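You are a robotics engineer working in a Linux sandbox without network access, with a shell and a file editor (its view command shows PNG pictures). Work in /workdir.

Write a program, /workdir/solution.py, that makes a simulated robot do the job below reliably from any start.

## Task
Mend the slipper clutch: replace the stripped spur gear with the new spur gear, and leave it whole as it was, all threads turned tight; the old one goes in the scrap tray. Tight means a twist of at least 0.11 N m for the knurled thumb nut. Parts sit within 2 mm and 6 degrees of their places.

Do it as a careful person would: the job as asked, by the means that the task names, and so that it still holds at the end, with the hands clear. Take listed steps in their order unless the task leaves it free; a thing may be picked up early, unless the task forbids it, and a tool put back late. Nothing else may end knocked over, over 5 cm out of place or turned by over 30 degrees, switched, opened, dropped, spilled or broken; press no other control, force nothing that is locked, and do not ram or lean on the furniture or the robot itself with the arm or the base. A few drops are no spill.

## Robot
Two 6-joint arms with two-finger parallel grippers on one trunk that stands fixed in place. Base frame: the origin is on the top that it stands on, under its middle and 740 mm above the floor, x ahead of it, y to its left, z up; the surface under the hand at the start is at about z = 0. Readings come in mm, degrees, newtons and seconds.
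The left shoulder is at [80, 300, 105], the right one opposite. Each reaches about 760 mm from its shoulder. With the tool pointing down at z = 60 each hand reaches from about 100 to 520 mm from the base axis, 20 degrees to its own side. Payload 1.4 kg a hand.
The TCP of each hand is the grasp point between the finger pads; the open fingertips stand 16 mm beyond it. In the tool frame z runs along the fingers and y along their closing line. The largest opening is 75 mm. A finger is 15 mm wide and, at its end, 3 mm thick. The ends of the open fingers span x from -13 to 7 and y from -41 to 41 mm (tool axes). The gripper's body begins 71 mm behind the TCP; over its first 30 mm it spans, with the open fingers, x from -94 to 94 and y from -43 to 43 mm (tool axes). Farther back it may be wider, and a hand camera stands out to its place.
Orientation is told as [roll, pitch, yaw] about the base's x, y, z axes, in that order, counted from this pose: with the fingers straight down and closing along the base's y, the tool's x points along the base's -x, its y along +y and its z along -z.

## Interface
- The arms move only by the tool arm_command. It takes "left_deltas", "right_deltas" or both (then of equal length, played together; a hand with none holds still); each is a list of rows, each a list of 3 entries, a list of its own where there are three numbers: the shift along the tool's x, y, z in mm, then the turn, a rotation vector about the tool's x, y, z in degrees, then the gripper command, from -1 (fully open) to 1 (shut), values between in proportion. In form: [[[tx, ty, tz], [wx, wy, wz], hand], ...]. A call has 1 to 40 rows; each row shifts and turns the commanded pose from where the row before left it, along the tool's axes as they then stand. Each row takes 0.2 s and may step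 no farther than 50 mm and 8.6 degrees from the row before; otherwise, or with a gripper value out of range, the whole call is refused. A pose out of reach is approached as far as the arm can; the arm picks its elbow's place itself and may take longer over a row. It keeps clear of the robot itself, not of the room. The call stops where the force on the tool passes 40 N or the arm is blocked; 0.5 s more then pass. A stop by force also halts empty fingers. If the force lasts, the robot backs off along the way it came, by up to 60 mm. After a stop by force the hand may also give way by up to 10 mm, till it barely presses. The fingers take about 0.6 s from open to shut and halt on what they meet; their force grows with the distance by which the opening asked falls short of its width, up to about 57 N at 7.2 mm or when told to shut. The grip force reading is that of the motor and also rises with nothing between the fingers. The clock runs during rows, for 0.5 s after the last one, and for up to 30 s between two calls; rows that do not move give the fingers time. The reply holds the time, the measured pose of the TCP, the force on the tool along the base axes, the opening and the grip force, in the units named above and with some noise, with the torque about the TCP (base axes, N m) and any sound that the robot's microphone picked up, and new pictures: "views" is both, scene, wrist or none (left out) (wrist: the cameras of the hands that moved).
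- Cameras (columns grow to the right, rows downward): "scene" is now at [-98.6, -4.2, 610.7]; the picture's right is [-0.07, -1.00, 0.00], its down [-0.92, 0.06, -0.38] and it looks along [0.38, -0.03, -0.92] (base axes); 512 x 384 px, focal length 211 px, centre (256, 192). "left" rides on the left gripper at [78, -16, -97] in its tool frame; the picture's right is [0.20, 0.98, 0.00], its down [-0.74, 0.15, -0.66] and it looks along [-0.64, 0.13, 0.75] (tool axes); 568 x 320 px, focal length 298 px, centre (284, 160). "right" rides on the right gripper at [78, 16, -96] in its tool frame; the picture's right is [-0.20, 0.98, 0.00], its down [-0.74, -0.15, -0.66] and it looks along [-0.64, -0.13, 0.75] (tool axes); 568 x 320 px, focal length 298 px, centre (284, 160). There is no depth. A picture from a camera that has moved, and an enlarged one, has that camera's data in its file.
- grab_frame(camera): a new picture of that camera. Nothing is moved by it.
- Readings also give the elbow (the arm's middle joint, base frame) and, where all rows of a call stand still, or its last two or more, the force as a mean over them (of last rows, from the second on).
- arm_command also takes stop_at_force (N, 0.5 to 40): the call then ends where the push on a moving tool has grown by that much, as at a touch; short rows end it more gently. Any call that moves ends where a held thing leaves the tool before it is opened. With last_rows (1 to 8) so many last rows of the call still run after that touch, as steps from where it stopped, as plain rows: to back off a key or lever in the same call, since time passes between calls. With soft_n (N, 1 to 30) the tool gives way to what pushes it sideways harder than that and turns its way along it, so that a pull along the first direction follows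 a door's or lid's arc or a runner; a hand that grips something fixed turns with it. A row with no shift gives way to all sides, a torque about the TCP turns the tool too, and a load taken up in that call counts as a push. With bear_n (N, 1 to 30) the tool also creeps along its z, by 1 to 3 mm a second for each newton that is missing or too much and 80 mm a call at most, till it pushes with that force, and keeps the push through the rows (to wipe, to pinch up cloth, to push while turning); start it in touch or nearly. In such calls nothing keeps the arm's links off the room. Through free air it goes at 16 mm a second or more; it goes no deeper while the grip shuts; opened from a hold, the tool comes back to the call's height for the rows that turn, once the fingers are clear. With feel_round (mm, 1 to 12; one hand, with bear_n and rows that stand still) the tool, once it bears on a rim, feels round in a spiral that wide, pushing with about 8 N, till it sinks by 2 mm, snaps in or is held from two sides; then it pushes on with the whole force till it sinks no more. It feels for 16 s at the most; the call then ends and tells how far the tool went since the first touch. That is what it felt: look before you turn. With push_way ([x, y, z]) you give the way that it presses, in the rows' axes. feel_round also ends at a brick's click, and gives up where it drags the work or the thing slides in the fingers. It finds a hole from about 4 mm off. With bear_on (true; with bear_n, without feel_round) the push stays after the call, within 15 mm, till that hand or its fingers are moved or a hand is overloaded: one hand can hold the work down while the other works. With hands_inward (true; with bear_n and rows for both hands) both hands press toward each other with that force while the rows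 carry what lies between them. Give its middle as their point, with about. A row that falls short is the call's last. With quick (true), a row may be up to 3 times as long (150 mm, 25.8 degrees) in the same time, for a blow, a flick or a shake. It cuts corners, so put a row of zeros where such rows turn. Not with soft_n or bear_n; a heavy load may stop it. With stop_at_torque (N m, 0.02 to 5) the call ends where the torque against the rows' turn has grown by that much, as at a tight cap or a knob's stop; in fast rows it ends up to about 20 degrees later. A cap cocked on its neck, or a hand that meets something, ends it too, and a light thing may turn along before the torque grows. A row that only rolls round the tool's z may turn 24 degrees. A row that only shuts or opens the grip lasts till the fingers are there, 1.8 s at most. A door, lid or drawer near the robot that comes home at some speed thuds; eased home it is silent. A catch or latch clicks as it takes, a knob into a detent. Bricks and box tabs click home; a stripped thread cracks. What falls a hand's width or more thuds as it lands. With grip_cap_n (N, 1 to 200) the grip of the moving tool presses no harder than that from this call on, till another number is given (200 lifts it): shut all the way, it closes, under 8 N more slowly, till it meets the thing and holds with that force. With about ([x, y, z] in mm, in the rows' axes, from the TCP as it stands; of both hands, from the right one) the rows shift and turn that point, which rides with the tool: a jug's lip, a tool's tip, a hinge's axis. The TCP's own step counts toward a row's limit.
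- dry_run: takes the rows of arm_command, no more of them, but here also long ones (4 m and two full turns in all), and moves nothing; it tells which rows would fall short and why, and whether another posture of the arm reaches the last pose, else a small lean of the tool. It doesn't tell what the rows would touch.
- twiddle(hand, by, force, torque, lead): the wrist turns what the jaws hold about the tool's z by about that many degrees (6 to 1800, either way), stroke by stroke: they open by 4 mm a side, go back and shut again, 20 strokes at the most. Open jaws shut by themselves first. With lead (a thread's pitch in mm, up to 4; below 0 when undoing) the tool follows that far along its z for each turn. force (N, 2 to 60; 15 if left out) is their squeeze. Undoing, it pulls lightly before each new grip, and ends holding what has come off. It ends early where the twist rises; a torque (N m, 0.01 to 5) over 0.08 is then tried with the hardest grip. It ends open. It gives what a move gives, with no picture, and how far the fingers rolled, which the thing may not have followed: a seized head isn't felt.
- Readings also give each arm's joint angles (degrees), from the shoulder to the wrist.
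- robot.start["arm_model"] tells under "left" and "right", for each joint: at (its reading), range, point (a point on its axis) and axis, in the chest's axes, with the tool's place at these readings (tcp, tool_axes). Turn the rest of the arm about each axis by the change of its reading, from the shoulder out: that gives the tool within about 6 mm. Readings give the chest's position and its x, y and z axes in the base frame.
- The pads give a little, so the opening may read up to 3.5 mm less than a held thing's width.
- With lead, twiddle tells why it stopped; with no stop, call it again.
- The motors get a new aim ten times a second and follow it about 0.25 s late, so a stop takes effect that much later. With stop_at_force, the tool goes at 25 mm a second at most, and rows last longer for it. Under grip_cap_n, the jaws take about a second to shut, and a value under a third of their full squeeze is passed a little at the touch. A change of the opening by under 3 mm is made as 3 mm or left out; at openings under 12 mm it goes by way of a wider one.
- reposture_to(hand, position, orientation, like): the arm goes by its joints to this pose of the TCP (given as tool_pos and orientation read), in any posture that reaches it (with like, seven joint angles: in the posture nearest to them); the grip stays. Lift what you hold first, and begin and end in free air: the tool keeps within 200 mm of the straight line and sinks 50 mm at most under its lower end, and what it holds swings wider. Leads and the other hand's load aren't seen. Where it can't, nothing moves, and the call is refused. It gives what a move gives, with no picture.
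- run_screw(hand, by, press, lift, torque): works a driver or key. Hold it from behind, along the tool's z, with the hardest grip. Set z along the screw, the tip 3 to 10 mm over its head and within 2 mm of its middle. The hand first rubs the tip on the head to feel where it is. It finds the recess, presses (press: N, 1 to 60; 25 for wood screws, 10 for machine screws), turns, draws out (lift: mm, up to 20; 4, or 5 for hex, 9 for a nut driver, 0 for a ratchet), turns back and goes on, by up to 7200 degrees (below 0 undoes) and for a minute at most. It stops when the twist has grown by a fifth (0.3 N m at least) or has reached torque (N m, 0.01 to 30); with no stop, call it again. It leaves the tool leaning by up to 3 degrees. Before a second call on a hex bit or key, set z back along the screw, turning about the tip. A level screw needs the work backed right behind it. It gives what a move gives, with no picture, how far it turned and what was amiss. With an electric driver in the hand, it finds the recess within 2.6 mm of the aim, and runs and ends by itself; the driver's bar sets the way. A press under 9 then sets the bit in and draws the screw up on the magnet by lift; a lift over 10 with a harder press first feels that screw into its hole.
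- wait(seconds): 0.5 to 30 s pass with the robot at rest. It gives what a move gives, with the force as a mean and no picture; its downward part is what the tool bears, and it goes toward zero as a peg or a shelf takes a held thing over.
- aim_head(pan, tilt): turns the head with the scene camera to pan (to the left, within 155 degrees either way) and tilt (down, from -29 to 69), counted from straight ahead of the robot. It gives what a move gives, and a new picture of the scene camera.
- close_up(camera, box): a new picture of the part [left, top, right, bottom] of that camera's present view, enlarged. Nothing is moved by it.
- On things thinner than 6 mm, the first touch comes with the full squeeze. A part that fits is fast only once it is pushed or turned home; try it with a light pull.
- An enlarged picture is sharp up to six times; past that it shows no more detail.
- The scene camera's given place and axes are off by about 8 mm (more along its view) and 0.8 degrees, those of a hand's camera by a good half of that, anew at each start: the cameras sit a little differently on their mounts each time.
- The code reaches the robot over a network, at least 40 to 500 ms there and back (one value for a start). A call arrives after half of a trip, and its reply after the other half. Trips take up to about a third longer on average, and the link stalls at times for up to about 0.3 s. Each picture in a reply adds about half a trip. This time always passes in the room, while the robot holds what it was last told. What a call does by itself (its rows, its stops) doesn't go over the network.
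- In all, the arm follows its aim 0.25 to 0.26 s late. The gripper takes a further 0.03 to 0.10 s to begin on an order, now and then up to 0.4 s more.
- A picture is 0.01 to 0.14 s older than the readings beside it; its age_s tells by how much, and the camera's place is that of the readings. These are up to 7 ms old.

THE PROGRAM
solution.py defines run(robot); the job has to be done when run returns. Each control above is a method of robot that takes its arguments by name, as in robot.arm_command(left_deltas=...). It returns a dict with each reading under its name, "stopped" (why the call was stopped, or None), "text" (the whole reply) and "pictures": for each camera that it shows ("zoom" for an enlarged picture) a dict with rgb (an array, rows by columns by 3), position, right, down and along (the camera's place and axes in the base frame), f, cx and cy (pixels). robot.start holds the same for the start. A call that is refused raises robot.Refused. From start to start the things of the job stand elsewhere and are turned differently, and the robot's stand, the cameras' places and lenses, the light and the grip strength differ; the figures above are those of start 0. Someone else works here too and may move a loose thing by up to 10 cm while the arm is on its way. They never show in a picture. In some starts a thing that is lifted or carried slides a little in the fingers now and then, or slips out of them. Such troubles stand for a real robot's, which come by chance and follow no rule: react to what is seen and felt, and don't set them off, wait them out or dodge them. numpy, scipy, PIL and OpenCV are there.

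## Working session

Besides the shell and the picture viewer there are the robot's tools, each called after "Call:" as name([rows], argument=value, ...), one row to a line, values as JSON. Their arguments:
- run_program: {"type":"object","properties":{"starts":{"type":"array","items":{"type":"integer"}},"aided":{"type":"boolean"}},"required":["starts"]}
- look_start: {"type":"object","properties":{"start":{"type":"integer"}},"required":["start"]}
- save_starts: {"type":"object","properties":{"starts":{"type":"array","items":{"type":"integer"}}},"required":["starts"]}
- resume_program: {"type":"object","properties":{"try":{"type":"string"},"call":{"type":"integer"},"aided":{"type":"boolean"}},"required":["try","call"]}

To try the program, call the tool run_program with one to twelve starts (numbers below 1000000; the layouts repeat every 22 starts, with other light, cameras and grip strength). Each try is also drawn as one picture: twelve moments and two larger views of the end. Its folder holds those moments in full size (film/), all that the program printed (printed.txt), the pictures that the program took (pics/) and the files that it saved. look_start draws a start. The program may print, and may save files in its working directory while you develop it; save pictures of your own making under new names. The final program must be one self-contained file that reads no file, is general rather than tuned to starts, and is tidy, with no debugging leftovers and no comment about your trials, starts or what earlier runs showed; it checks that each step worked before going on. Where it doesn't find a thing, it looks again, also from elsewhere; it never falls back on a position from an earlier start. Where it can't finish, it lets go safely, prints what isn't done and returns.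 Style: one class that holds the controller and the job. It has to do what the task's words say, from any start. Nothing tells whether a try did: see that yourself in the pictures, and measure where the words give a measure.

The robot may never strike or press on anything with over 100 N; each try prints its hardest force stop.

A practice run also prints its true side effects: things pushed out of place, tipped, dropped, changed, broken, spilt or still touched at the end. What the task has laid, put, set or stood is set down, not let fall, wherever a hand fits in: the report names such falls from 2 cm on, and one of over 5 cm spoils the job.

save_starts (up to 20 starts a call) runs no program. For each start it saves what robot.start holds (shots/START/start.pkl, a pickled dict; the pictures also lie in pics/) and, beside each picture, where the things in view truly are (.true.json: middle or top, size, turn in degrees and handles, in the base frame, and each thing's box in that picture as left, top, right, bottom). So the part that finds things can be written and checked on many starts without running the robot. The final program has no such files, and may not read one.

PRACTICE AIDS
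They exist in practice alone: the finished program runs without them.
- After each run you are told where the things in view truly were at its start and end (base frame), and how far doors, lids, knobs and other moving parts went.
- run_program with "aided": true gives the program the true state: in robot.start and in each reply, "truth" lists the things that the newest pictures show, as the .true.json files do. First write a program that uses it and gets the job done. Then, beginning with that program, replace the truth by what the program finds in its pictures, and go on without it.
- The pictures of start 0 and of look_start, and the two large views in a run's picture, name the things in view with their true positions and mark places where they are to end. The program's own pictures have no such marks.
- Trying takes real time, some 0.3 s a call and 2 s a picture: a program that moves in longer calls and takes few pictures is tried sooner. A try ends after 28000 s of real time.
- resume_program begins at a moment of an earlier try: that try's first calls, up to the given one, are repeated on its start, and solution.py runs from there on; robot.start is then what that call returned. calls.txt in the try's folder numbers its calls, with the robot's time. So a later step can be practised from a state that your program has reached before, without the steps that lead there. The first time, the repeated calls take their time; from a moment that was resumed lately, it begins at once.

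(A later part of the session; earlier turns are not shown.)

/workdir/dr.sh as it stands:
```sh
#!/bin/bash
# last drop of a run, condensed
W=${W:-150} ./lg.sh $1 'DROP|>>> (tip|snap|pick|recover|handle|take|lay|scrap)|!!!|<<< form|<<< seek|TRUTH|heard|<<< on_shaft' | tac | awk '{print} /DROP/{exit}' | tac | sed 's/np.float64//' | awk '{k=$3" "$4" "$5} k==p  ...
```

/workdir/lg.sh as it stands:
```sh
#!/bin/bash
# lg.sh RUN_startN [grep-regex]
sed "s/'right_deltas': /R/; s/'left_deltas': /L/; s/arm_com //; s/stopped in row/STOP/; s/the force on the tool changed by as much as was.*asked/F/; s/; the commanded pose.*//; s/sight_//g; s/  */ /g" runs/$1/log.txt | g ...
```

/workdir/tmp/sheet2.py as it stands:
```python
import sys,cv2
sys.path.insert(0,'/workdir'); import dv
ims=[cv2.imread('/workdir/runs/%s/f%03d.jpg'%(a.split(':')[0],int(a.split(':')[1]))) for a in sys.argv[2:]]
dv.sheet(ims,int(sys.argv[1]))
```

```bash
cd /workdir; for s in 2301 2302 2303 2305 2306; do echo == $s; W=135 ./dr.sh 057_start$s 40 | grep -v -E 'on_shaft None|!!! (stand_up|recover)' | head -19; done
```

```text
== 2301
[287 474s] DROP slipper plate step 9 20 clutch frame [ 89.09 -131.23 136.44]
[288 475s] {R2} [266.9, -405.3, 155.8] [-1.6, -0.8, -29.4] F [2.1, -1.0, 2.0] T [0.02, 0.03, -0.02] w 25.5 0.1 ['heard: thud']
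[289 478s] !!! lay_aside the slipper plate slipped out of the fingers
[290 479s] TRUTH slipper plate ([315.0, -202.0, 86.0], -45.0, 0) -> ([97.0, -255.0, 6.0], -173.0, 180)
[290 479s] >>> recover slipper plate
[300 483s] <<< seek None
   (+9 more)
[468 567s] !!! seek_again the slipper plate is not to be found
[469 579s] >>> recover slipper plate
[478 584s] <<< seek None
== 2302
[184 327s] DROP spring step 7 16 clutch frame [-67.98 -69.05 133.7 ]
[185 328s] {R2} [227.0, -133.8, 152.0] [-1.0, -0.3, 42.2] F [0.4, 1.4, 1.6] T [-0.01, 0.03, -0.03] w 21.3 0.0 ['heard: thud']
[186 331s] !!! lay_aside the spring slipped out of the fingers
[187 332s] TRUTH slipper spring ([350.0, -166.0, 99.0], -45.0, 0) -> ([193.0, -214.0, 6.0], 51.0, 90)
[187 332s] >>> recover spring
[215 336s] <<< seek [ 195.2 -216.13 -12.25 0. 0. -39.06]
[225 352s] <<< form_of (180, (12.1))
[225 352s] >>> tip spring
[242 377s] !!! tip the hand met something on its way down
[242 377s] >>> recover spring
[264 385s] <<< seek None
   (+1 more)
[312 403s] <<< seek [ 196.69 -217.03 -10.31 0. 0. -38.73]
[322 417s] <<< form_of (180, (12.1))
[322 417s] >>> tip spring
[326 427s] TRUTH gear cover ([243.0, -277.0, 29.0], 6.0, 0) -> ([187.0, -269.0, 29.0], 3.0, 0)
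[332 434s] !!! tip the hand met something on its way down
[332 434s] >>> recover spring
[358 442s] <<< seek None
== 2303
[463 774s] DROP stripped gear step 16 25 clutch frame [ 102.81 -117.07 134.59]
[465 779s] !!! scrap the stripped gear slipped out of the fingers
[466 780s] TRUTH stripped spur gear ([350.0, -166.0, 76.0], -45.0, 0) -> ([354.0, -323.0, 4.0], -90.0, 180)
[466 780s] >>> recover stripped gear
[476 787s] <<< seek None
[480 793s] <<< seek [ 353.42 -329.42 -0.79 0. 0. -0. ]
[480 793s] >>> pick_up stripped gear
[488 804s] <<< seek [ 359.85 -197.26 9.56 0. 0. 0.06]
[488 804s] !!! pick_up the stripped gear is out of reach
[488 804s] >>> recover stripped gear
[508 817s] <<< seek None
   (+6 more)
[584 868s] <<< seek [ 336.79 -306.02 10.55 0. 0. -0. ]
[585 884s] >>> pick_up stripped gear
[597 894s] <<< seek [ 357.72 -197.68 13.42 0. 0. 0.01]
[597 894s] !!! pick_up the stripped gear is out of reach
[597 894s] >>> recover stripped gear
[617 909s] <<< seek None
== 2305
[364 610s] DROP slipper plate step 14 22 clutch frame [ 93.14 -183.97 133.26]
[365 611s] {R2} [273.8, -397.5, 156.6] [-0.4, -0.7, -27.9] F [2.0, -0.2, 0.2] T [0.01, 0.01, 0.03] w 25.7 0.1 ['heard: thud']
[366 613s] !!! lay_aside the slipper plate slipped out of the fingers
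[367 615s] TRUTH slipper plate ([350.0, -166.0, 86.0], -45.0, 0) -> ([286.0, -362.0, 6.0], -86.0, 0)
[367 615s] >>> recover slipper plate
[372 618s] <<< seek [ 279.08 -371.16 -4.55 0. 0. 0. ]
[372 618s] >>> pick_up slipper plate
[380 631s] <<< seek [ 279.82 -371.21 -4.44 0. 0. 0. ]
[387 641s] <<< seek [ 279.8 -371.11 -4.61 0. 0. 0. ]
[394 651s] <<< seek [ 280.2 -371.1 -4.55 0. 0. 0. ]
[394 651s] !!! pick_up the slipper plate is not where it seemed to be
[394 651s] >>> recover slipper plate
[399 654s] <<< seek [ 280.18 -371.53 -4.54 0. 0. 0. ]
[399 654s] >>> pick_up slipper plate
[407 667s] <<< seek [ 279.89 -371.2 -4.28 0. 0. 0. ]
[414 677s] <<< seek [ 280.1 -371.28 -4.59 0. 0. 0. ]
[421 687s] <<< seek [ 280.04 -371.1 -4.25 0. 0. 0. ]
[421 687s] !!! pick_up the slipper plate is not where it seemed to be
[421 687s] >>> recover slipper plate
== 2306
[303 501s] DROP slipper plate step 3 12 clutch frame [-18.33 -49.17 133.79]
[304 502s] {L2} [145.9, 106.5, 155.1] [-0.1, 1.6, -63.5] F [0.6, -1.4, 0.5] T [0.0, 0.02, -0.06] w 25.7 0.1 ['heard: thud']
[305 505s] !!! lay_aside the slipper plate slipped out of the fingers
[306 506s] TRUTH slipper plate ([187.0, 4.0, 86.0], -135.0, 0) -> ([164.0, 54.0, 12.0], -135.0, 0)
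[306 506s] >>> recover slipper plate
[311 510s] <<< seek [166.74 53.5 5.79 0. 0. -0. ]
[311 510s] >>> pick_up slipper plate
[320 525s] TRUTH slipper plate ([164.0, 54.0, 12.0], -135.0, 0) -> ([165.0, 54.0, 12.0], -135.0, 1)
[322 527s] >>> lay_aside slipper plate
[427 528s] !!! lay_aside there is no room for the slipper plate
[427 528s] >>> lay_aside slipper plate
[532 575s] !!! lay_aside there is no room for the slipper plate
[532 575s] >>> lay_aside slipper plate
[637 621s] !!! lay_aside there is no room for the slipper plate
[637 621s] >>> lay_aside slipper plate
[742 667s] !!! lay_aside there is no room for the slipper plate
```

```bash
cd /workdir; for s in 2304 2307 2309 2310 2311; do echo == $s; W=135 ./dr.sh 057_start$s 50 | grep -v -E 'on_shaft None|!!! (stand_up|recover)' | head -21; done; grep -h "force on the tool passed\|40 N" runs/057_start2300/log.txt | cut -c1-300
```

```text
== 2304
[492 629s] DROP new gear step 10 27 clutch frame [-217.6 -110.37 135.6 ]
[493 630s] {L2} [252.2, 212.5, 154.4] [-2.5, 4.4, -32.2] F [-0.7, 0.2, -0.4] T [0.01, 0.01, 0.0] w 51.7 0.0 ['heard: thud']
[494 633s] !!! slide_on the new gear slipped out of the fingers
[495 634s] TRUTH new spur gear ([413.0, 194.0, 24.0], -119.0, 2) -> ([261.0, 236.0, 4.0], -119.0, 0)
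[495 634s] >>> recover new gear
[500 638s] <<< seek [276.68 232.42 -1.21 0. 0. -0. ]
[500 638s] >>> pick_up new gear
[512 654s] TRUTH gear cover ([277.0, 160.0, 29.0], -31.0, 0) -> ([267.0, 159.0, 29.0], -29.0, 0)
[524 669s] TRUTH new spur gear ([261.0, 236.0, 4.0], -119.0, 0) -> ([187.0, 4.0, 76.0], -133.0, 0)
[527 671s] <<< on_shaft [ 0.12 -0.14 71.27 0.07 -0.03 0. ]
[527 671s] >>> handle left slipper plate
[527 671s] >>> pick_up slipper plate
[552 702s] TRUTH slipper plate ([169.0, 154.0, 6.0], -136.0, 0) -> ([187.0, 4.0, 86.0], -150.0, 0)
[555 704s] <<< on_shaft [-0.12 0.36 80.78 0.11 0.02 0. ]
[555 704s] >>> handle left spring
[555 704s] >>> pick_up spring
[571 726s] !!! slide_on the arm was stopped on its way
[576 730s] !!! slide_on the spring slipped out of the fingers
[577 732s] TRUTH slipper spring ([342.0, 251.0, 7.0], 155.0, 180) -> ([163.0, 20.0, 12.0], -111.0, 90)
[577 732s] >>> recover spring
[605 736s] <<< seek [179.96 13.41 -2.75 0. 0. -23.49]
== 2307
[176 355s] DROP spring step 10 17 clutch frame [-163.28 -52.69 131.59]
[177 356s] {R2} [126.3, -74.6, 150.7] [-0.5, 3.7, 71.5] F [-1.2, -3.0, -1.6] T [0.02, -0.01, -0.05] w 21.2 0.0 ['heard: thud']
[178 359s] !!! lay_aside the spring slipped out of the fingers
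[179 360s] TRUTH slipper spring ([279.0, -166.0, 99.0], -45.0, 0) -> ([73.0, 31.0, 6.0], -115.0, 90)
[179 360s] >>> recover spring
[196 364s] <<< seek [ 93.44 30.08 0.94 0. 0. -25.7 ]
[206 386s] <<< form_of (180, (12.1))
[206 386s] >>> tip spring
[208 392s] !!! tip the spring is out of reach
[208 392s] >>> recover spring
[235 400s] <<< seek [ 94.53 30.37 1.78 0. 0. -26.45]
[245 425s] <<< form_of (180, (12.1))
[245 425s] >>> tip spring
[247 431s] !!! tip the spring is out of reach
[247 431s] >>> recover spring
[273 439s] <<< seek [ 93.5 30.62 1.65 0. 0. -27.06]
[283 464s] <<< form_of (180, (12.1))
[283 464s] >>> tip spring
[285 469s] !!! tip the spring is out of reach
[285 469s] >>> recover spring
[315 477s] <<< seek [ 94.61 30.56 1.03 0. 0. -28.54]
== 2309
[202 368s] DROP spring step 20 23 clutch frame [-256.48 -73.29 106.71]
[203 368s] {L2} [317.3, 235.2, 76.0] [-0.5, -2.1, -12.5] F [0.0, 0.4, 1.5] T [0.01, 0.04, 0.0] w 21.3 0.2 ['heard: thud']
[204 370s] !!! lay_aside the spring slipped out of the fingers
[205 372s] TRUTH slipper spring ([187.0, 4.0, 99.0], -135.0, 0) -> ([326.0, 159.0, 7.0], -97.0, 0)
[205 372s] >>> recover spring
[231 377s] <<< seek None
[237 385s] <<< seek [318.14 163.04 -3.4 0. 0. -0. ]
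[247 399s] <<< form_of (0, 13)
[247 399s] >>> pick_up spring
[255 411s] <<< seek [319.79 162.41 -2.99 0. 0. -0. ]
[262 422s] <<< seek [319.57 162.12 -3.02 0. 0. -0. ]
[269 432s] <<< seek [319.98 162.57 -3.11 0. 0. -0. ]
[269 432s] !!! pick_up the spring is not where it seemed to be
[269 432s] >>> recover spring
[274 436s] <<< seek [320.13 162.86 -3.16 0. 0. -0. ]
[284 448s] <<< form_of (0, 13)
[284 448s] >>> pick_up spring
[292 460s] <<< seek [319.76 162.48 -3.18 0. 0. -0. ]
[299 470s] <<< seek [319.66 162.66 -3.24 0. 0. 0. ]
[306 481s] <<< seek [319.59 162.37 -3.08 0. 0. -0. ]
[306 481s] !!! pick_up the spring is not where it seemed to be
== 2310
[149 287s] DROP thumb nut step 11 24 clutch frame [-125.51 -60.47 133.8 ]
[150 288s] {L2} [255.5, 152.9, 156.1] [-1.7, -4.0, 5.1] F [0.2, -0.5, -0.5] T [0.0, -0.01, 0.04] w 28.6 0.1 ['heard: thud']
[151 291s] !!! lay_aside the thumb nut slipped out of the fingers
[152 292s] TRUTH knurled thumb nut ([187.0, 4.0, 115.0], -139.0, 0) -> ([235.0, 134.0, 5.0], -119.0, 0)
[152 292s] >>> recover thumb nut
[168 297s] <<< seek None
[172 302s] <<< seek [223.74 137.39 -2.78 0. 0. 0. ]
[182 315s] <<< form_of (0, 20)
[182 315s] >>> pick_up thumb nut
[192 328s] !!! pick_up the thumb nut is not between the fingers
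[192 328s] >>> recover thumb nut
[209 333s] <<< seek None
[213 338s] <<< seek [225.15 137.62 -2.64 0. 0. 0. ]
[223 351s] <<< form_of (0, 20)
[223 351s] >>> pick_up thumb nut
[233 364s] !!! pick_up the thumb nut is not between the fingers
[233 364s] >>> recover thumb nut
[250 369s] <<< seek None
[254 374s] <<< seek [225.07 137.46 -2.91 0. 0. -0. ]
[264 388s] <<< form_of (0, 20)
[264 388s] >>> pick_up thumb nut
== 2311
[322 515s] DROP new gear step 17 21 clutch frame [-15.49 -77.95 133.37]
[323 516s] {R2} [291.0, -139.2, 150.4] [3.2, 0.4, -14.8] F [-3.1, -0.7, -1.5] T [0.02, -0.04, 0.02] w 51.7 0.0 ['heard: thud']
[324 520s] !!! slide_on the new gear slipped out of the fingers
[325 521s] TRUTH new spur gear ([60.0, -106.0, 24.0], -39.0, 0) -> ([242.0, -171.0, 22.0], 57.0, 90)
[325 521s] >>> recover new gear
[348 529s] <<< seek None
   (+9 more)
[496 592s] !!! seek_again the new gear is not to be found
[497 600s] >>> recover new gear
[339 508s] arm_com {'right_deltas': 4} [252.4, -217.3, 27.5] [4.1, -12.3, 18.5] F [-4.7, 0.0, 11.0] T [0.17, -1.08, -0.07] w 23.5 0.0 stopped in row 1 (right hand): the force on the tool passed its limit at 40 N (the readings are from after the stop); the commanded pose is now the measured one ['sto
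[340 510s] arm_com {'right_deltas': 6} [254.2, -216.5, 140.9] [3.9, -11.8, 18.6] F [-0.2, -0.2, -2.2] T [0.02, -0.03, 0.02] w 29.3 0.0  ['stops so far: 1, the hardest at 40 N']
[341 512s] arm_com {'right_deltas': 4} [254.1, -216.9, 141.3] [3.9, -11.8, 18.6] F [0.7, -0.2, 0.7] T [-0.01, -0.01, -0.01] w 74.9 0.1  ['stops so far: 1, the hardest at 40 N']
[343 515s] arm_com {'right_deltas': 12} [315.3, -203.6, 144.4] [-1.8, 3.2, -15.7] F [-2.3, -1.4, -1.6] T [0.0, -0.05, 0.02] w 74.9 0.1  ['stops so far: 1, the hardest at 40 N']
[355 520s] arm_com {'right_deltas': 13} [198.5, -246.6, 149.2] [-0.1, 3.6, 20.0] F [-0.6, -0.6, -0.9] T [0.0, 0.02, -0.04] w 74.9 0.1  ['stops so far: 1, the hardest at 40 N']
[358 523s] arm_com {'right_deltas': 4} [199.0, -246.7, 149.2] [0.0, 3.9, 20.3] F [-0.7, -0.2, -0.3] T [0.02, 0.0, 0.0] w 61.0 0.1  ['stops so far: 1, the hardest at 40 N']
[363 527s] arm_com {'right_deltas': 13} [229.6, -205.8, 59.9] [-2.0, -29.0, 0.8] F [1.0, 0.5, 1.7] T [-0.04, 0.05, 0.0] w 61.0 0.0  ['stops so far: 1, the hardest at 40 N']
[365 530s] arm_com {'right_deltas': 8, 'stop_at_force': 5} [258.7, -205.9, 30.7] [-2.3, -29.1, 0.8] F [0.0, 0.2, 0.9] T [-0.04, 0.01, 0.0] w 61.0 0.1  ['stops so far: 1, the hardest at 40 N']
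[366 530s] arm_com {'right_deltas': 2, 'stop_at_force': 5} [257.0, -206.2, 20.9] [-2.3, -28.9, 1.0] F [0.3, -0.6, 0.5] T [-0.03, 0.06, 0.01] w 61.0 0.1  ['stops so far: 1, the hardest at 40 N']
[367 531s] arm_com {'right_deltas': 1} [257.9, -205.7, 22.4] [-1.9, -28.9, 0.7] F [0.5, 1.1, -1.1] T [-0.01, -0.02, -0.01] w 61.0 0.0  ['stops so far: 1, the hardest at 40 N']
[368 532s] arm_com {'right_deltas': 1} [258.7, -205.7, 23.1] [-1.8, -29.0, 0.6] F [-1.1, -0.3, -1.0] T [0.0, 0.0, -0.01] w 61.0 0.1  ['stops so far: 1, the hardest at 40 N']
[369 533s] arm_com {'right_deltas': 1} [258.0, -206.0, 23.9] [-1.8, -29.0, 0.7] F [-0.4, 0.7, -0.3] T [0.02, -0.01, -0.01] w 61.0 0.0  ['stops so far: 1, the hardest at 40 N']
[371 534s] arm_com {'right_deltas': 1, 'stop_at_force': 5} [257.2, -206.0, 19.4] [-1.3, -29.4, 0.4] F [0.3, 0.4, 1.5] T [-0.06, 0.03, -0.01] w 61.0 0.0  ['stops so far: 1, the hardest at 40 N']
[372 536s] arm_com {'right_deltas': 6, 'grip_cap_n': 40} [257.3, -206.1, 19.5] [-1.3, -29.4, 0.4] F [0.5, 0.1, -0.2] T [0.01, 0.0, -0.02] w 41.5 38.3  ['stops so far: 1, the hardest at 40 N']
[373 538s] arm_com {'right_deltas': 3} [256.6, -204.8, 30.4] [-1.3, -29.3, 0.5] F [0.4, -0.4, -0.4] T [0.02, -0.01, 0.03] w 41.5 38.5  ['stops so far: 1, the hardest at 40 N']
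[376 544s] arm_com {'right_deltas': 26} [411.0, -368.6, 84.3] [1.0, -28.8, -11.8] F [0.0, -0.3, 1.8] T [0.0, 0.04, 0.04] w 41.5 38.2  ['stops so far: 1, the hardest at 40 N']
[378 546s] arm_com {'right_deltas': 2} [455.0, -378.4, 50.6] [1.1, -28.6, -11.9] F [-0.1, 0.7, 0.2] T [-0.02, 0.09, -0.01] w 41.5 38.5  ['stops so far: 1, the hardest at 40 N']
[381 547s] arm_com {'right_deltas': 1} [456.0, -378.3, 30.9] [1.0, -28.8, -11.9] F [1.4, 0.1, 0.9] T [0.02, 0.05, -0.02] w 41.5 38.6  ['stops so far: 1, the hardest at 40 N']
[382 548s] arm_com {'right_deltas': 7, 'stop_at_force': 5} [457.2, -378.0, 27.4] [1.0, -29.6, -11.8] F [1.6, -0.1, 0.2] T [-0.01, 0.0, 0.0] w 41.5 38.5 stopped in row 4 (right hand): the force on the tool changed by as much as was asked; the commanded pose now lies on the row's line, as far along as
[383 550s] arm_com {'right_deltas': 6, 'stop_at_force': 9} [464.8, -379.7, 26.2] [1.0, -31.2, -11.8] F [-1.3, 0.6, -0.9] T [-0.02, -0.04, -0.02] w 41.5 38.7 stopped in row 5 (right hand): the force on the tool changed by as much as was asked; the commanded pose now lies on the row's line, as far alo
[384 552s] arm_com {'right_deltas': 6, 'stop_at_force': 14} [478.5, -383.2, 21.6] [0.9, -34.6, -11.9] F [-2.4, 0.1, 9.7] T [-0.03, -0.2, 0.01] w 41.5 38.4  ['stops so far: 1, the hardest at 40 N']
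[385 553s] arm_com {'right_deltas': 1} [487.4, -383.4, 22.9] [1.0, -36.6, -11.8] F [-3.0, -0.3, 0.0] T [-0.01, 0.0, 0.03] w 41.5 38.4  ['stops so far: 1, the hardest at 40 N']
[386 554s] arm_com {'right_deltas': 4} [487.4, -383.6, 22.9] [1.1, -36.7, -11.8] F [0.4, -0.4, 0.8] T [0.01, 0.01, 0.01] w 56.4 0.0  ['stops so far: 1, the hardest at 40 N']
[387 555s] arm_com {'right_deltas': 3} [495.3, -384.2, 46.3] [1.1, -38.7, -11.8] F [2.4, -0.7, -0.2] T [0.03, -0.02, 0.0] w 56.4 0.0  ['stops so far: 1, the hardest at 40 N']
[388 556s] arm_com {'right_deltas': 2} [500.7, -386.7, 88.3] [1.3, -40.4, -12.1] F [1.0, 0.8, -1.9] T [-0.07, -0.03, -0.01] w 56.4 0.1  ['stops so far: 1, the hardest at 40 N']
[390 558s] arm_com {'right_deltas': 3} [505.4, -385.5, 133.4] [1.4, -42.2, -12.0] F [-0.8, 0.4, -0.6] T [-0.02, -0.05, 0.02] w 56.4 0.1  ['stops so far: 1, the hardest at 40 N']
[391 560s] arm_com {'right_deltas': 4} [505.9, -385.7, 134.1] [1.3, -42.3, -12.0] F [-1.0, -0.7, -1.2] T [-0.04, 0.0, -0.01] w 74.4 0.1  ['stops so far: 1, the hardest at 40 N']
[393 563s] arm_com {'right_deltas': 13} [318.8, -350.9, 146.0] [0.2, 1.0, -11.2] F [-2.3, 0.1, -1.6] T [-0.02, -0.03, 0.0] w 74.4 0.1  ['stops so far: 1, the hardest at 40 N']
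[396 564s] arm_com {'right_deltas': 1} [324.0, -352.3, 143.0] [0.3, -0.7, -11.2] F [3.3, -0.8, 0.8] T [-0.03, 0.03, -0.02] w 74.4 0.0  ['stops so far: 1, the hardest at 40 N']
[397 566s] arm_com {'right_deltas': 4} [324.5, -352.4, 143.3] [0.3, -0.8, -11.2] F [0.7, 0.1, 0.7] T [0.03, 0.0, 0.01] w 61.2 0.1  ['stops so far: 1, the hardest at 40 N']
[405 582s] arm_com {'right_deltas': 26} [495.4, -383.0, 66.7] [-1.2, 0.7, -86.5] F [3.8, -1.7, 0.8] T [-0.01, 0.04, -0.01] w 61.2 0.0  ['stops so far: 1, the hardest at 40 N']
[407 584s] arm_com {'right_deltas': 7, 'stop_at_force': 5} [501.4, -385.5, 34.3] [-1.1, 0.7, -86.5] F [0.8, 0.0, 0.1] T [0.03, 0.03, -0.03] w 61.2 0.0  ['stops so far: 1, the hardest at 40 N']
[408 585s] arm_com {'right_deltas': 2, 'stop_at_force': 5} [501.0, -385.6, 26.0] [-1.1, 0.7, -86.5] F [0.0, -0.1, 0.5] T [-0.01, -0.01, 0.01] w 61.2 0.1  ['stops so far: 1, the hardest at 40 N']
[409 586s] arm_com {'right_deltas': 1} [496.7, -384.5, 23.9] [-2.1, 0.9, -86.5] F [4.0, -1.5, -0.4] T [-0.01, 0.01, -0.02] w 61.2 0.2  ['stops so far: 1, the hardest at 40 N']
[410 586s] arm_com {'right_deltas': 1} [495.6, -383.9, 24.2] [-2.7, 1.1, -86.5] F [0.6, -0.5, -0.3] T [0.01, -0.01, 0.01] w 61.2 0.0  ['stops so far: 1, the hardest at 40 N']
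[411 588s] arm_com {'right_deltas': 1} [492.9, -383.4, 25.3] [-3.1, 1.3, -86.6] F [6.1, -0.9, 0.3] T [0.08, 0.0, 0.02] w 61.2 0.1  ['stops so far: 1, the hardest at 40 N']
[413 588s] arm_com {'right_deltas': 1, 'stop_at_force': 5} [492.5, -382.8, 22.3] [-3.2, 1.3, -86.5] F [2.1, -0.3, -0.1] T [0.03, 0.02, 0.0] w 61.2 0.1  ['stops so far: 1, the hardest at 40 N']
[414 591s] arm_com {'right_deltas': 6, 'grip_cap_n': 40} [493.4, -383.7, 22.3] [-3.1, 1.4, -86.6] F [2.0, -1.1, 1.6] T [0.0, -0.03, 0.02] w 41.8 39.0  ['stops so far: 1, the hardest at 40 N']
[415 592s] arm_com {'right_deltas': 3} [493.0, -383.5, 32.9] [-3.2, 1.4, -86.6] F [0.9, -0.9, -1.1] T [0.0, -0.01, -0.01] w 41.8 38.4  ['stops so far: 1, the hardest at 40 N']
[424 609s] arm_com {'right_deltas': 11} [468.7, -373.9, 92.7] [-3.2, 2.8, -86.4] F [-3.4, 1.5, -0.5] T [0.01, -0.02, -0.02] w 41.8 38.4  ['stops so far: 1, the hardest at 40 N']
[426 610s] arm_com {'right_deltas': 2} [494.8, -377.8, 55.7] [-3.5, 2.8, -86.4] F [-7.4, 0.8, -0.2] T [0.04, 0.02, 0.0] w 41.8 38.6  ['stops so far: 1, the hardest at 40 N']
[429 611s] arm_com {'right_deltas': 1} [495.7, -376.7, 35.6] [-3.2, 2.7, -86.3] F [2.7, -0.6, 0.2] T [0.01, 0.01, 0.02] w 41.8 38.3  ['stops so far: 1, the hardest at 40 N']
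[430 613s] arm_com {'right_deltas': 7, 'stop_at_force': 5} [496.6, -377.3, 24.1] [-3.2, 2.7, -86.3] F [-2.6, 1.3, -0.8] T [0.02, -0.03, -0.01] w 41.8 38.4 stopped in row 7 (right hand): the force on the tool changed by as much as was asked; the commanded pose now lies on the row's line, as far along
[431 615s] arm_com {'right_deltas': 3, 'stop_at_force': 9} [496.4, -376.8, 22.4] [-3.1, 2.8, -86.3] F [-0.6, -1.2, 1.7] T [-0.01, 0.03, 0.04] w 41.8 38.4 stopped in row 3 (right hand): the force on the tool changed by as much as was asked; the commanded pose now lies on the row's line, as far along 
[432 616s] arm_com {'right_deltas': 1} [496.2, -376.2, 22.7] [-3.2, 2.8, -86.3] F [1.7, -2.0, 0.8] T [0.0, 0.0, -0.01] w 41.8 39.0  ['stops so far: 1, the hardest at 40 N']
[433 617s] arm_com {'right_deltas': 4} [496.1, -376.4, 22.7] [-3.2, 2.8, -86.3] F [0.3, -0.6, 0.4] T [0.02, 0.0, -0.01] w 56.9 0.1  ['stops so far: 1, the hardest at 40 N']
[434 618s] arm_com {'right_deltas': 2} [495.5, -376.7, 42.6] [-3.5, 2.9, -86.4] F [1.3, -1.3, -1.5] T [-0.02, -0.02, -0.01] w 56.9 0.1  ['stops so far: 1, the hardest at 40 N']
[435 619s] arm_com {'right_deltas': 2} [495.8, -378.2, 84.5] [0.3, 1.8, -86.4] F [-1.0, 1.0, -1.4] T [-0.04, -0.02, -0.01] w 56.9 0.0  ['stops so far: 1, the hardest at 40 N']
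[439 621s] arm_com {'right_deltas': 4} [494.7, -378.7, 144.9] [7.9, -0.3, -86.2] F [5.6, -1.9, 2.2] T [-0.02, 0.02, -0.01] w 56.9 0.1  ['stops so far: 1, the hardest at 40 N']
[440 623s] arm_com {'right_deltas': 4} [494.7, -378.0, 144.5] [7.8, -0.3, -86.2] F [2.4, -1.0, 0.3] T [0.0, 0.01, 0.01] w 60.7 0.1  ['stops so far: 1, the hardest at 40 N']
[442 631s] arm_com {'right_deltas': 35} [63.7, -135.9, 81.6] [-0.9, 2.8, 62.1] F [-0.4, -0.2, 0.8] T [-0.02, 0.03, 0.01] w 60.7 0.1  ['stops so far: 1, the hardest at 40 N']
[444 633s] arm_com {'right_deltas': 6, 'stop_at_force': 5} [63.4, -137.2, 53.2] [-1.0, 2.9, 62.5] F [-0.3, -0.1, 0.9] T [0.0, 0.01, 0.03] w 60.7 0.1  ['stops so far: 1, the hardest at 40 N']
[445 634s] arm_com {'right_deltas': 2, 'stop_at_force': 5} [63.5, -137.7, 43.5] [-1.0, 3.0, 62.5] F [0.4, -0.5, 1.4] T [-0.02, 0.03, 0.02] w 60.7 0.0  ['stops so far: 1, the hardest at 40 N']
< truncated lines 152-177 >
...[4.2, -21.8, 89.9] F [-0.2, -0.1, -1.6] T [0.04, -0.03, 0.0] w 56.6 0.1  ['stops so far: 1, the hardest at 40 N']
[484 684s] arm_com {'right_deltas': 6} [217.7, -332.0, 143.5] [-10.5, -18.5, 94.8] F [0.8, 0.4, -1.1] T [-0.05, -0.02, -0.01] w 56.6 0.0  ['stops so far: 1, the hardest at 40 N']
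[485 686s] arm_com {'right_deltas': 4} [217.8, -331.3, 143.6] [-10.5, -18.4, 94.9] F [0.1, -1.0, 0.5] T [-0.01, 0.0, -0.02] w 74.6 0.0  ['stops so far: 1, the hardest at 40 N']
[487 691s] arm_com {'right_deltas': 20} [196.7, -321.2, 152.2] [0.1, 1.5, -9.1] F [1.1, -0.6, 0.0] T [-0.03, 0.01, 0.0] w 74.6 0.2  ['stops so far: 1, the hardest at 40 N']
[490 693s] arm_com {'right_deltas': 4} [196.4, -321.4, 152.4] [0.1, 1.2, -9.2] F [1.3, -0.1, 0.4] T [-0.03, -0.01, 0.02] w 60.7 0.1  ['stops so far: 1, the hardest at 40 N']
[495 697s] arm_com {'right_deltas': 10} [212.4, -324.1, 60.7] [-0.9, 3.3, -34.8] F [1.1, 0.4, 0.7] T [0.03, 0.03, -0.07] w 60.7 0.1  ['stops so far: 1, the hardest at 40 N']
[497 699s] arm_com {'right_deltas': 6, 'stop_at_force': 5} [214.0, -326.8, 31.5] [-1.0, 3.4, -34.8] F [0.4, 0.0, 1.1] T [0.0, 0.02, -0.01] w 60.7 0.1  ['stops so far: 1, the hardest at 40 N']
[498 700s] arm_com {'right_deltas': 2, 'stop_at_force': 5} [214.0, -326.7, 22.6] [-0.9, 3.3, -34.7] F [1.4, -0.6, 0.1] T [-0.02, 0.06, 0.0] w 60.7 0.1  ['stops so far: 1, the hardest at 40 N']
[499 700s] arm_com {'right_deltas': 1} [214.8, -325.1, 21.5] [-1.3, 3.1, -35.1] F [0.0, -0.6, -0.1] T [0.01, 0.02, 0.01] w 60.7 0.0  ['stops so far: 1, the hardest at 40 N']
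[500 701s] arm_com {'right_deltas': 1} [214.1, -324.3, 21.6] [-1.1, 2.8, -35.0] F [0.7, -1.8, -0.3] T [0.0, -0.01, -0.03] w 60.7 0.1  ['stops so far: 1, the hardest at 40 N']
[502 703s] arm_com {'right_deltas': 2, 'stop_at_force': 5} [214.6, -324.9, 17.6] [-1.1, 2.9, -35.0] F [1.4, 0.4, 0.7] T [-0.06, 0.02, 0.0] w 60.7 0.0 stopped in row 2 (right hand): the force on the tool changed by as much as was asked; the commanded pose now lies on the row's line, as far along as t
[503 704s] arm_com {'right_deltas': 1, 'stop_at_force': 9} [214.7, -325.0, 17.2] [-1.1, 2.9, -35.0] F [2.6, -0.4, 7.0] T [-0.15, 0.14, 0.02] w 60.7 0.0  ['stops so far: 1, the hardest at 40 N']
[504 706s] arm_com {'right_deltas': 6, 'grip_cap_n': 40} [214.4, -325.1, 17.1] [-1.3, 3.2, -34.7] F [0.1, -1.7, 7.6] T [0.0, -0.07, 0.02] w 42.0 39.1  ['stops so far: 1, the hardest at 40 N']
[505 707s] arm_com {'right_deltas': 3} [216.0, -325.5, 26.7] [-1.3, 2.9, -34.7] F [-0.2, 0.9, -0.9] T [0.01, -0.06, -0.01] w 42.0 39.3  ['stops so far: 1, the hardest at 40 N']
[508 712s] arm_com {'right_deltas': 15} [313.9, -205.5, 139.1] [-1.5, 2.7, -15.9] F [-1.2, -0.7, 1.0] T [0.01, 0.01, 0.0] w 42.0 39.3  ['stops so far: 1, the hardest at 40 N']
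[511 713s] arm_com {'right_deltas': 1} [312.6, -203.8, 134.1] [-1.6, 2.8, -15.6] F [2.9, -0.6, 0.9] T [-0.03, 0.02, 0.01] w 42.0 39.2  ['stops so far: 1, the hardest at 40 N']
[512 714s] arm_com {'right_deltas': 1} [314.4, -203.9, 133.6] [-1.3, 3.0, -15.6] F [-3.7, -0.4, -1.3] T [-0.03, -0.04, 0.01] w 42.0 40.5  ['stops so far: 1, the hardest at 40 N']
[513 715s] arm_com {'right_deltas': 17, 'stop_at_force': 5} [314.8, -204.0, 128.7] [-1.4, 2.9, -15.5] F [-1.6, 0.5, -0.4] T [-0.04, 0.01, 0.02] w 42.0 38.9 stopped in row 4 (right hand): the force on the tool changed by as much as was asked; the commanded pose now lies on the row's line, as far alon
[514 719s] arm_com {'right_deltas': 15, 'stop_at_force': 9} [314.5, -204.7, 88.6] [-1.4, 2.9, -15.5] F [-1.9, -1.0, -0.5] T [-0.03, 0.0, -0.01] w 42.0 39.1 stopped in row 15 (right hand): the force on the tool changed by as much as was asked; the commanded pose now lies on the row's line, as far alo
[515 721s] arm_com {'right_deltas': 4} [314.9, -204.6, 87.9] [-1.4, 2.9, -15.5] F [-1.8, -0.1, 0.0] T [0.0, 0.0, -0.03] w 59.0 0.0  ['stops so far: 1, the hardest at 40 N']
[516 722s] arm_com {'right_deltas': 4} [316.4, -203.3, 147.5] [-1.3, 2.8, -15.4] F [-1.1, -0.2, -1.5] T [0.0, -0.05, 0.0] w 59.0 0.0  ['stops so far: 1, the hardest at 40 N']
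[519 724s] arm_com {'right_deltas': 4} [316.7, -203.4, 147.5] [-1.3, 2.8, -15.4] F [0.6, -0.5, -0.1] T [-0.01, 0.01, 0.01] w 33.6 0.0  ['stops so far: 1, the hardest at 40 N']
[521 729s] arm_com {'right_deltas': 15} [257.3, -422.6, 68.5] [-0.1, 3.4, -32.5] F [-0.8, -0.8, 2.4] T [0.04, 0.0, 0.03] w 33.6 0.0  ['stops so far: 1, the hardest at 40 N']
[523 731s] arm_com {'right_deltas': 6, 'stop_at_force': 5} [256.3, -422.1, 41.0] [-0.1, 3.5, -32.6] F [1.4, -0.6, 0.3] T [0.02, -0.04, -0.01] w 33.6 0.0  ['stops so far: 1, the hardest at 40 N']
[524 732s] arm_com {'right_deltas': 3, 'stop_at_force': 5} [256.3, -421.6, 28.7] [-0.1, 3.5, -32.5] F [0.2, 0.0, 1.3] T [0.04, 0.02, 0.0] w 33.6 0.1  ['stops so far: 1, the hardest at 40 N']
[525 733s] arm_com {'right_deltas': 1} [256.6, -422.3, 28.0] [0.1, 3.3, -32.1] F [0.2, 0.4, -0.4] T [0.03, 0.02, 0.0] w 33.6 0.0  ['stops so far: 1, the hardest at 40 N']
[526 734s] arm_com {'right_deltas': 1} [257.1, -422.3, 28.3] [0.1, 3.2, -32.1] F [-0.4, -0.1, -0.2] T [0.01, 0.03, -0.02] w 33.6 0.2  ['stops so far: 1, the hardest at 40 N']
[527 734s] arm_com {'right_deltas': 1} [257.1, -422.4, 28.3] [0.1, 3.2, -32.1] F [0.7, 0.6, 0.0] T [-0.02, -0.01, 0.02] w 33.6 0.1  ['stops so far: 1, the hardest at 40 N']
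[529 735s] arm_com {'right_deltas': 1, 'stop_at_force': 5} [257.3, -422.5, 25.1] [0.0, 3.2, -32.5] F [1.1, -0.3, 1.0] T [-0.01, 0.03, 0.07] w 33.6 0.0  ['stops so far: 1, the hardest at 40 N']
[530 738s] arm_com {'right_deltas': 6, 'grip_cap_n': 40} [257.7, -422.6, 25.0] [0.0, 3.2, -32.4] F [-0.3, 0.3, 0.4] T [-0.01, 0.01, 0.02] w 15.6 41.5  ['stops so far: 1, the hardest at 40 N']
[531 739s] arm_com {'right_deltas': 3} [258.4, -422.2, 36.8] [0.0, 3.2, -32.4] F [0.5, -1.4, -1.1] T [-0.04, -0.03, 0.04] w 15.6 41.4  ['stops so far: 1, the hardest at 40 N']
[534 744s] arm_com {'right_deltas': 21} [315.0, -205.8, 146.9] [0.6, 2.9, 19.6] F [0.9, 1.0, 1.4] T [-0.01, 0.03, 0.04] w 15.6 40.9  ['stops so far: 1, the hardest at 40 N']
[537 746s] arm_com {'right_deltas': 1} [315.7, -206.1, 142.1] [1.4, 3.4, 19.5] F [-0.5, 0.5, 0.3] T [0.01, 0.0, -0.05] w 15.6 41.2  ['stops so far: 1, the hardest at 40 N']
[538 746s] arm_com {'right_deltas': 1} [315.9, -205.9, 138.9] [1.7, 3.3, 19.9] F [2.1, 1.2, 0.4] T [-0.03, 0.02, -0.01] w 15.6 41.6  ['stops so far: 1, the hardest at 40 N']
[539 747s] arm_com {'right_deltas': 1} [315.8, -205.5, 140.0] [1.6, 3.3, 19.9] F [0.9, 0.2, -0.1] T [-0.01, -0.01, 0.0] w 15.6 41.2  ['stops so far: 1, the hardest at 40 N']
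[540 751s] arm_com {'right_deltas': 14, 'stop_at_force': 5} [315.4, -206.2, 104.3] [1.5, 3.3, 19.8] F [-1.5, -0.4, -0.9] T [-0.03, 0.01, 0.0] w 15.6 41.8 stopped in row 14 (right hand): the force on the tool changed by as much as was asked; the commanded pose now lies on the row's line, as far along
[541 752s] arm_com {'right_deltas': 2, 'stop_at_force': 9} [315.2, -205.9, 104.2] [1.6, 3.2, 19.9] F [0.4, -0.6, 0.2] T [0.0, 0.02, 0.04] w 15.6 41.2 stopped in row 2 (right hand): the force on the tool changed by as much as was asked; the commanded pose now lies on the row's line, as far along as t
[542 754s] arm_com {'right_deltas': 4} [315.7, -205.8, 103.9] [1.6, 3.6, 19.9] F [-1.4, -0.8, -0.2] T [-0.01, -0.01, 0.0] w 32.4 0.0  ['stops so far: 1, the hardest at 40 N']
[543 755s] arm_com {'right_deltas': 3} [315.0, -206.6, 146.7] [1.6, 3.7, 19.9] F [-0.6, -0.3, -1.1] T [0.0, 0.01, -0.03] w 32.4 0.2  ['stops so far: 1, the hardest at 40 N']
[546 756s] arm_com {'right_deltas': 1} [315.2, -206.5, 146.7] [1.6, 3.6, 19.9] F [-0.6, -0.6, -1.5] T [0.02, 0.01, 0.04] w 32.4 0.1  ['stops so far: 1, the hardest at 40 N']
[547 757s] arm_com {'right_deltas': 4} [315.2, -206.5, 146.7] [1.6, 3.6, 19.9] F [-1.7, -0.5, -1.2] T [0.01, 0.0, 0.02] w 32.4 0.0  ['stops so far: 1, the hardest at 40 N']
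[549 762s] arm_com {'right_deltas': 18} [329.1, -415.4, 64.4] [0.3, 3.5, -23.3] F [0.1, -0.5, 1.1] T [0.01, 0.04, 0.02] w 32.4 0.1  ['stops so far: 1, the hardest at 40 N']
[551 764s] arm_com {'right_deltas': 6, 'stop_at_force': 5} [329.9, -414.1, 35.7] [0.3, 3.6, -23.3] F [-0.8, -0.1, 0.7] T [-0.01, 0.01, -0.01] w 32.4 0.0  ['stops so far: 1, the hardest at 40 N']
[552 766s] arm_com {'right_deltas': 3, 'stop_at_force': 5} [329.1, -413.5, 23.1] [0.3, 3.6, -23.3] F [0.5, -1.4, 0.8] T [-0.01, 0.03, -0.02] w 32.4 0.1  ['stops so far: 1, the hardest at 40 N']
[553 766s] arm_com {'right_deltas': 1} [329.6, -413.6, 23.3] [0.3, 3.6, -23.3] F [-1.2, 0.6, 1.0] T [0.01, -0.04, 0.0] w 32.4 0.1  ['stops so far: 1, the hardest at 40 N']
[554 767s] arm_com {'right_deltas': 1} [330.1, -413.7, 23.0] [0.4, 3.3, -23.0] F [0.6, -1.2, 0.0] T [0.02, 0.0, 0.01] w 32.4 0.0  ['stops so far: 1, the hardest at 40 N']
[555 768s] arm_com {'right_deltas': 1} [330.4, -413.3, 23.8] [0.0, 3.2, -23.0] F [2.9, -0.6, -1.3] T [0.02, -0.01, -0.02] w 32.4 0.1  ['stops so far: 1, the hardest at 40 N']
[557 769s] arm_com {'right_deltas': 2, 'stop_at_force': 5} [331.3, -413.3, 20.4] [0.0, 3.1, -22.9] F [-0.2, 0.0, 0.0] T [0.0, 0.02, 0.0] w 32.4 0.1  ['stops so far: 1, the hardest at 40 N']
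[558 772s] arm_com {'right_deltas': 6, 'grip_cap_n': 40} [331.2, -413.3, 20.3] [0.1, 3.1, -23.2] F [0.3, 0.0, 0.1] T [0.03, 0.01, -0.01] w 11.3 37.8  ['stops so far: 1, the hardest at 40 N']
[559 773s] arm_com {'right_deltas': 3} [330.9, -413.4, 30.9] [0.1, 3.1, -23.2] F [-0.3, -0.1, -0.8] T [0.01, -0.03, 0.01] w 11.3 37.2  ['stops so far: 1, the hardest at 40 N']
[562 778s] arm_com {'right_deltas': 20} [316.1, -205.2, 141.6] [-4.0, 4.8, 19.7] F [0.7, 0.7, 1.8] T [0.04, 0.04, 0.0] w 11.3 38.2  ['stops so far: 1, the hardest at 40 N']
[565 779s] arm_com {'right_deltas': 1} [316.2, -205.6, 137.1] [-4.0, 4.9, 19.6] F [0.6, 1.2, 1.0] T [0.0, -0.01, -0.03] w 11.3 37.4  ['stops so far: 1, the hardest at 40 N']
[566 782s] arm_com {'right_deltas': 10, 'stop_at_force': 5} [315.0, -205.5, 113.1] [-4.0, 4.9, 19.7] F [-2.2, -0.7, -0.8] T [-0.03, 0.01, 0.03] w 11.3 37.0 stopped in row 10 (right hand): the force on the tool changed by as much as was asked; the commanded pose now lies on the row's line, as far alo
[567 783s] arm_com {'right_deltas': 2, 'stop_at_force': 9} [314.5, -205.0, 112.8] [-4.0, 4.9, 19.8] F [-2.3, -0.9, -0.7] T [0.02, 0.02, 0.04] w 11.3 37.4 stopped in row 2 (right hand): the force on the tool changed by as much as was asked; the commanded pose now lies on the row's line, as far along 
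[568 785s] arm_com {'right_deltas': 4} [314.8, -204.6, 112.0] [-4.1, 5.0, 19.9] F [-1.0, -1.0, -0.9] T [0.0, 0.01, 0.03] w 29.3 0.1  ['stops so far: 1, the hardest at 40 N']
[569 786s] arm_com {'right_deltas': 2} [313.8, -202.5, 146.3] [-4.1, 3.2, 20.0] F [-0.7, -0.2, -0.8] T [0.02, -0.04, 0.01] w 29.3 0.1  ['stops so far: 1, the hardest at 40 N']
[572 787s] arm_com {'right_deltas': 1} [314.8, -201.4, 147.3] [-4.1, 3.0, 20.0] F [-0.5, -1.3, -0.4] T [0.01, -0.01, 0.0] w 29.3 0.0  ['stops so far: 1, the hardest at 40 N']
[573 789s] arm_com {'right_deltas': 4} [314.6, -200.9, 147.4] [-4.5, 2.9, 20.0] F [0.2, 0.2, 0.1] T [0.01, -0.03, 0.01] w 38.4 0.0  ['stops so far: 1, the hardest at 40 N']
[575 793s] arm_com {'right_deltas': 15} [283.5, -356.4, 65.3] [-0.1, 3.2, -14.3] F [1.5, 0.1, 0.4] T [0.02, 0.02, -0.02] w 38.4 0.1  ['stops so far: 1, the hardest at 40 N']
[577 796s] arm_com {'right_deltas': 7, 'stop_at_force': 5} [285.2, -355.4, 33.9] [-0.1, 3.2, -14.2] F [1.9, -0.5, 0.4] T [0.03, 0.01, -0.02] w 38.4 0.1  ['stops so far: 1, the hardest at 40 N']
[578 797s] arm_com {'right_deltas': 3, 'stop_at_force': 5} [284.3, -354.6, 23.2] [-0.1, 3.3, -14.1] F [-0.5, -0.6, 0.4] T [0.01, 0.0, 0.07] w 38.4 0.1  ['stops so far: 1, the hardest at 40 N']
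[579 798s] arm_com {'right_deltas': 1} [284.9, -354.7, 22.0] [-0.1, 3.3, -14.1] F [0.2, -0.1, 1.2] T [0.0, 0.0, 0.03] w 38.4 0.1  ['stops so far: 1, the hardest at 40 N']
[580 798s] arm_com {'right_deltas': 1} [283.6, -355.7, 21.7] [-0.1, 3.4, -14.3] F [1.6, 0.1, -0.7] T [0.0, 0.03, 0.01] w 38.4 0.1  ['stops so far: 1, the hardest at 40 N']
[581 799s] arm_com {'right_deltas': 1} [283.7, -354.5, 22.4] [0.4, 3.2, -13.8] F [-2.2, 0.0, 0.9] T [-0.03, -0.04, 0.03] w 38.4 0.0  ['stops so far: 1, the hardest at 40 N']
[583 800s] arm_com {'right_deltas': 1, 'stop_at_force': 5} [283.5, -354.6, 19.0] [0.4, 3.0, -13.8] F [-1.0, 0.3, 0.9] T [-0.03, -0.01, 0.0] w 38.4 0.1  ['stops so far: 1, the hardest at 40 N']
[584 802s] arm_com {'right_deltas': 6, 'grip_cap_n': 40} [283.3, -354.3, 18.6] [0.3, 3.0, -14.0] F [-0.9, 0.9, -0.2] T [0.0, -0.01, -0.02] w 18.7 39.0  ['stops so far: 1, the hardest at 40 N']
[585 804s] arm_com {'right_deltas': 3} [284.3, -354.9, 29.8] [0.3, 3.1, -13.9] F [0.2, -0.3, -1.3] T [0.0, -0.04, 0.01] w 18.7 39.0  ['stops so far: 1, the hardest at 40 N']
[588 812s] arm_com {'right_deltas': 37} [315.2, -209.2, 138.7] [3.6, 0.2, 119.7] F [-0.4, 0.3, 1.6] T [0.03, 0.02, 0.01] w 18.7 38.9  ['stops so far: 1, the hardest at 40 N']
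[591 814s] arm_com {'right_deltas': 1} [315.5, -208.2, 132.2] [4.1, 0.1, 119.7] F [1.3, 1.5, 0.7] T [-0.05, -0.01, 0.02] w 18.7 39.2  ['stops so far: 1, the hardest at 40 N']
[592 814s] arm_com {'right_deltas': 1} [315.7, -208.6, 132.2] [4.2, 0.1, 119.7] F [-2.0, 0.6, -0.4] T [-0.03, 0.0, -0.01] w 18.7 38.7  ['stops so far: 1, the hardest at 40 N']
[593 815s] arm_com {'right_deltas': 1} [317.0, -207.6, 132.1] [4.6, -0.1, 119.6] F [-1.6, -0.2, -2.2] T [0.0, 0.05, -0.01] w 18.7 38.8  ['stops so far: 1, the hardest at 40 N']
[594 816s] arm_com {'right_deltas': 1} [316.1, -207.9, 132.1] [4.4, -0.4, 120.0] F [0.0, 1.3, -0.1] T [0.0, 0.01, -0.07] w 18.7 38.7  ['stops so far: 1, the hardest at 40 N']
[595 818s] arm_com {'right_deltas': 5, 'stop_at_force': 5} [316.2, -208.7, 126.1] [4.4, -0.1, 120.1] F [-1.7, -2.3, -0.1] T [0.02, 0.0, 0.03] w 18.7 38.6 stopped in row 5 (right hand): the force on the tool changed by as much as was asked; the commanded pose now lies on the row's line, as far along 
[596 819s] arm_com {'right_deltas': 3, 'stop_at_force': 9} [316.7, -209.2, 125.8] [4.0, 0.1, 120.1] F [-2.2, -1.0, -2.7] T [0.09, -0.13, 0.04] w 18.7 39.0 stopped in row 3 (right hand): the force on the tool changed by as much as was asked; the commanded pose now lies on the row's line, as far along
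[598 830s] arm_com {'right_deltas': 30, 'stop_at_torque': 0.12} [315.0, -203.2, 125.1] [-2.9, 0.4, -79.9] F [-0.4, -0.2, 0.6] T [-0.03, 0.06, 0.01] w 18.7 38.4  ['stops so far: 1, the hardest at 40 N']
[599 831s] arm_com {'right_deltas': 1} [315.4, -203.7, 126.0] [-3.4, 0.3, -79.9] F [-2.2, 0.5, -10.8] T [0.09, 0.06, 0.0] w 18.7 38.0  ['stops so far: 1, the hardest at 40 N']
[600 832s] arm_com {'right_deltas': 1} [315.7, -203.8, 125.3] [-3.2, 0.3, -80.0] F [2.1, 1.4, 1.9] T [-0.01, 0.14, -0.02] w 18.7 37.9  ['stops so far: 1, the hardest at 40 N']
```

```bash
cd /workdir; f(){ W=70 ./lg.sh 057_start$1 "f[0-9]+ $2" | awk -F'[][ ]' -v a=$3 '$2>=a' | head -${4:-1} | tail -1 | awk -v s=$1 '{print "057_start" s ":" substr($3,2)}'; }; python3 tmp/sheet2.py 3 $(f 2305 home_in 372) $(f 2309 home_in 247) $(f 2310 home_in 182) $(f 2310 grasp 182) $(f 2303 home_in 480) $(f 2302 home_in 225) $(f 2304 home_in 500) $(f 2304 grasp 500) $(f 2304 'held' 560); W=165 ./lg.sh 057_start2304 | awk -F'[][ ]' '$2>=555 && $2<=576' | grep -v -E 'dry_run|>>>' | sed 's/T \[[^]]*\]//' | cut -c1-140
```

```text
[555 704s] f167 on_shaft<let_go_on_shaft share 0.80 moved [-0.34 0.4 0.78 0.11 0.02 0. ] at [ 199.9 0.6 80.8 -136.6]
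[555 704s] <<< on_shaft [-0.12 0.36 80.78 0.11 0.02 0. ]
[555 704s] CHECKPOINT spring
[556 706s] {L4} [199.2, 20.9, 149.7] [-2.7, 0.6, -64.6] F [0.7, 0.0, 0.6]  w 29.8 0.0 
[558 712s] {L23} [344.5, 250.0, 66.8] [-2.0, 4.5, -10.7] F [-0.4, 0.1, 1.2]  w 29.8 0.1 
[559 712s] f168 home_in share 0.61 moved [-0.9 0.52 -0.61 -0. -0.01 0. ] at [359.2 242.1 -0.9 5.7]
[559 712s] f169 home_in share 0.65 moved [-0.99 0.53 -0.5 0. -0. 0. ] at [359.1 242.1 -0.8 5.7]
[560 714s] {L6, 'stop_at_force': 5} [341.4, 252.7, 37.1] [-2.0, 4.6, -10.5] F [-0.5, -0.3, 1.1]  w 29.8 0.1 
[561 715s] {L3, 'stop_at_force': 5} [341.5, 252.4, 25.2] [-2.0, 4.6, -10.6] F [0.4, 0.5, 1.1]  w 29.8 0.1 
[562 715s] f170 grasp share 0.51 moved [-0.72 0.68 0.65 -0.01 0.07 -0.03] at [358.4 242.7 -0.2 5.7]
[562 715s] f171 grasp share 0.51 moved [-0.43 0.69 0.3 0.01 0.03 0.01] at [358.7 242.8 -0.6 5.7]
[563 716s] {L1, 'stop_at_force': 5} [339.8, 252.6, 20.7] [-2.0, 5.2, -10.6] F [0.5, 0.0, 0.0]  w 29.8 0.0 
[564 718s] {L6, 'grip_cap_n': 40} [339.5, 252.2, 20.6] [-2.0, 5.2, -10.7] F [-0.4, 0.8, 0.5]  w 11.4 31.9 
[565 719s] {L3} [340.3, 252.9, 30.2] [-2.0, 5.2, -10.6] F [-0.3, 1.0, -1.3]  w 11.4 32.2 
[566 719s] f172 held<grasp share 0.76 moved [ 0.04 -1.15 0.36 0.44 -0. -0. ] at [ -1.8 0.2 18.4 -16.8]
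[566 719s] f173 held<grasp share 0.82 moved [-1.14 -1.23 2. -5.7 0.73 0.01] at [ -0.8 -0.9 16.7 -16.8]
[568 725s] {L25} [196.7, 24.1, 143.1] [-2.4, 3.2, -64.5] F [-0.7, 0.5, 0.4]  w 11.4 32.6 
[569 725s] f174 clutch share 0.83 moved [-0.22 -0.05 -0.18 -0.05 -0. -0.01] at [ 199.7 1. -0.2 -136.5]
[570 725s] f175 held<bring_over_shaft share 0.66 moved [ 0.23 -0.17 0.22 -0.38 0.08 -0. ] at [ -2. 0.1 18.2 -16.8]
[570 725s] f176 held<bring_over_shaft share 0.76 moved [-1.58 -0.11 2.11 -4.93 -2.12 0.09] at [ -0.7 -0.8 16.3 -16.8]
[571 726s] {L1} [197.0, 22.6, 138.1] [-0.6, 5.8, -64.5] F [-0.7, 1.4, -1.0]  w 11.4 32.5 
[571 726s] !!! slide_on the arm was stopped on its way
[571 726s] PRINT Trying again: the arm was stopped on its way
[575 728s] {L1} [197.8, 22.7, 149.0] [-0.4, 1.8, -64.6] F [1.4, -3.2, 2.1]  w 11.4 32.9 
[576 730s] {L11} [142.0, 134.4, 216.6] [-1.0, -16.3, -65.3] F [1.0, -1.0, 1.4]  w 0.0 16.9 STOP 8 (left hand): the held thing left the tool
[576 730s] !!! slide_on the spring slipped out of the fingers
```

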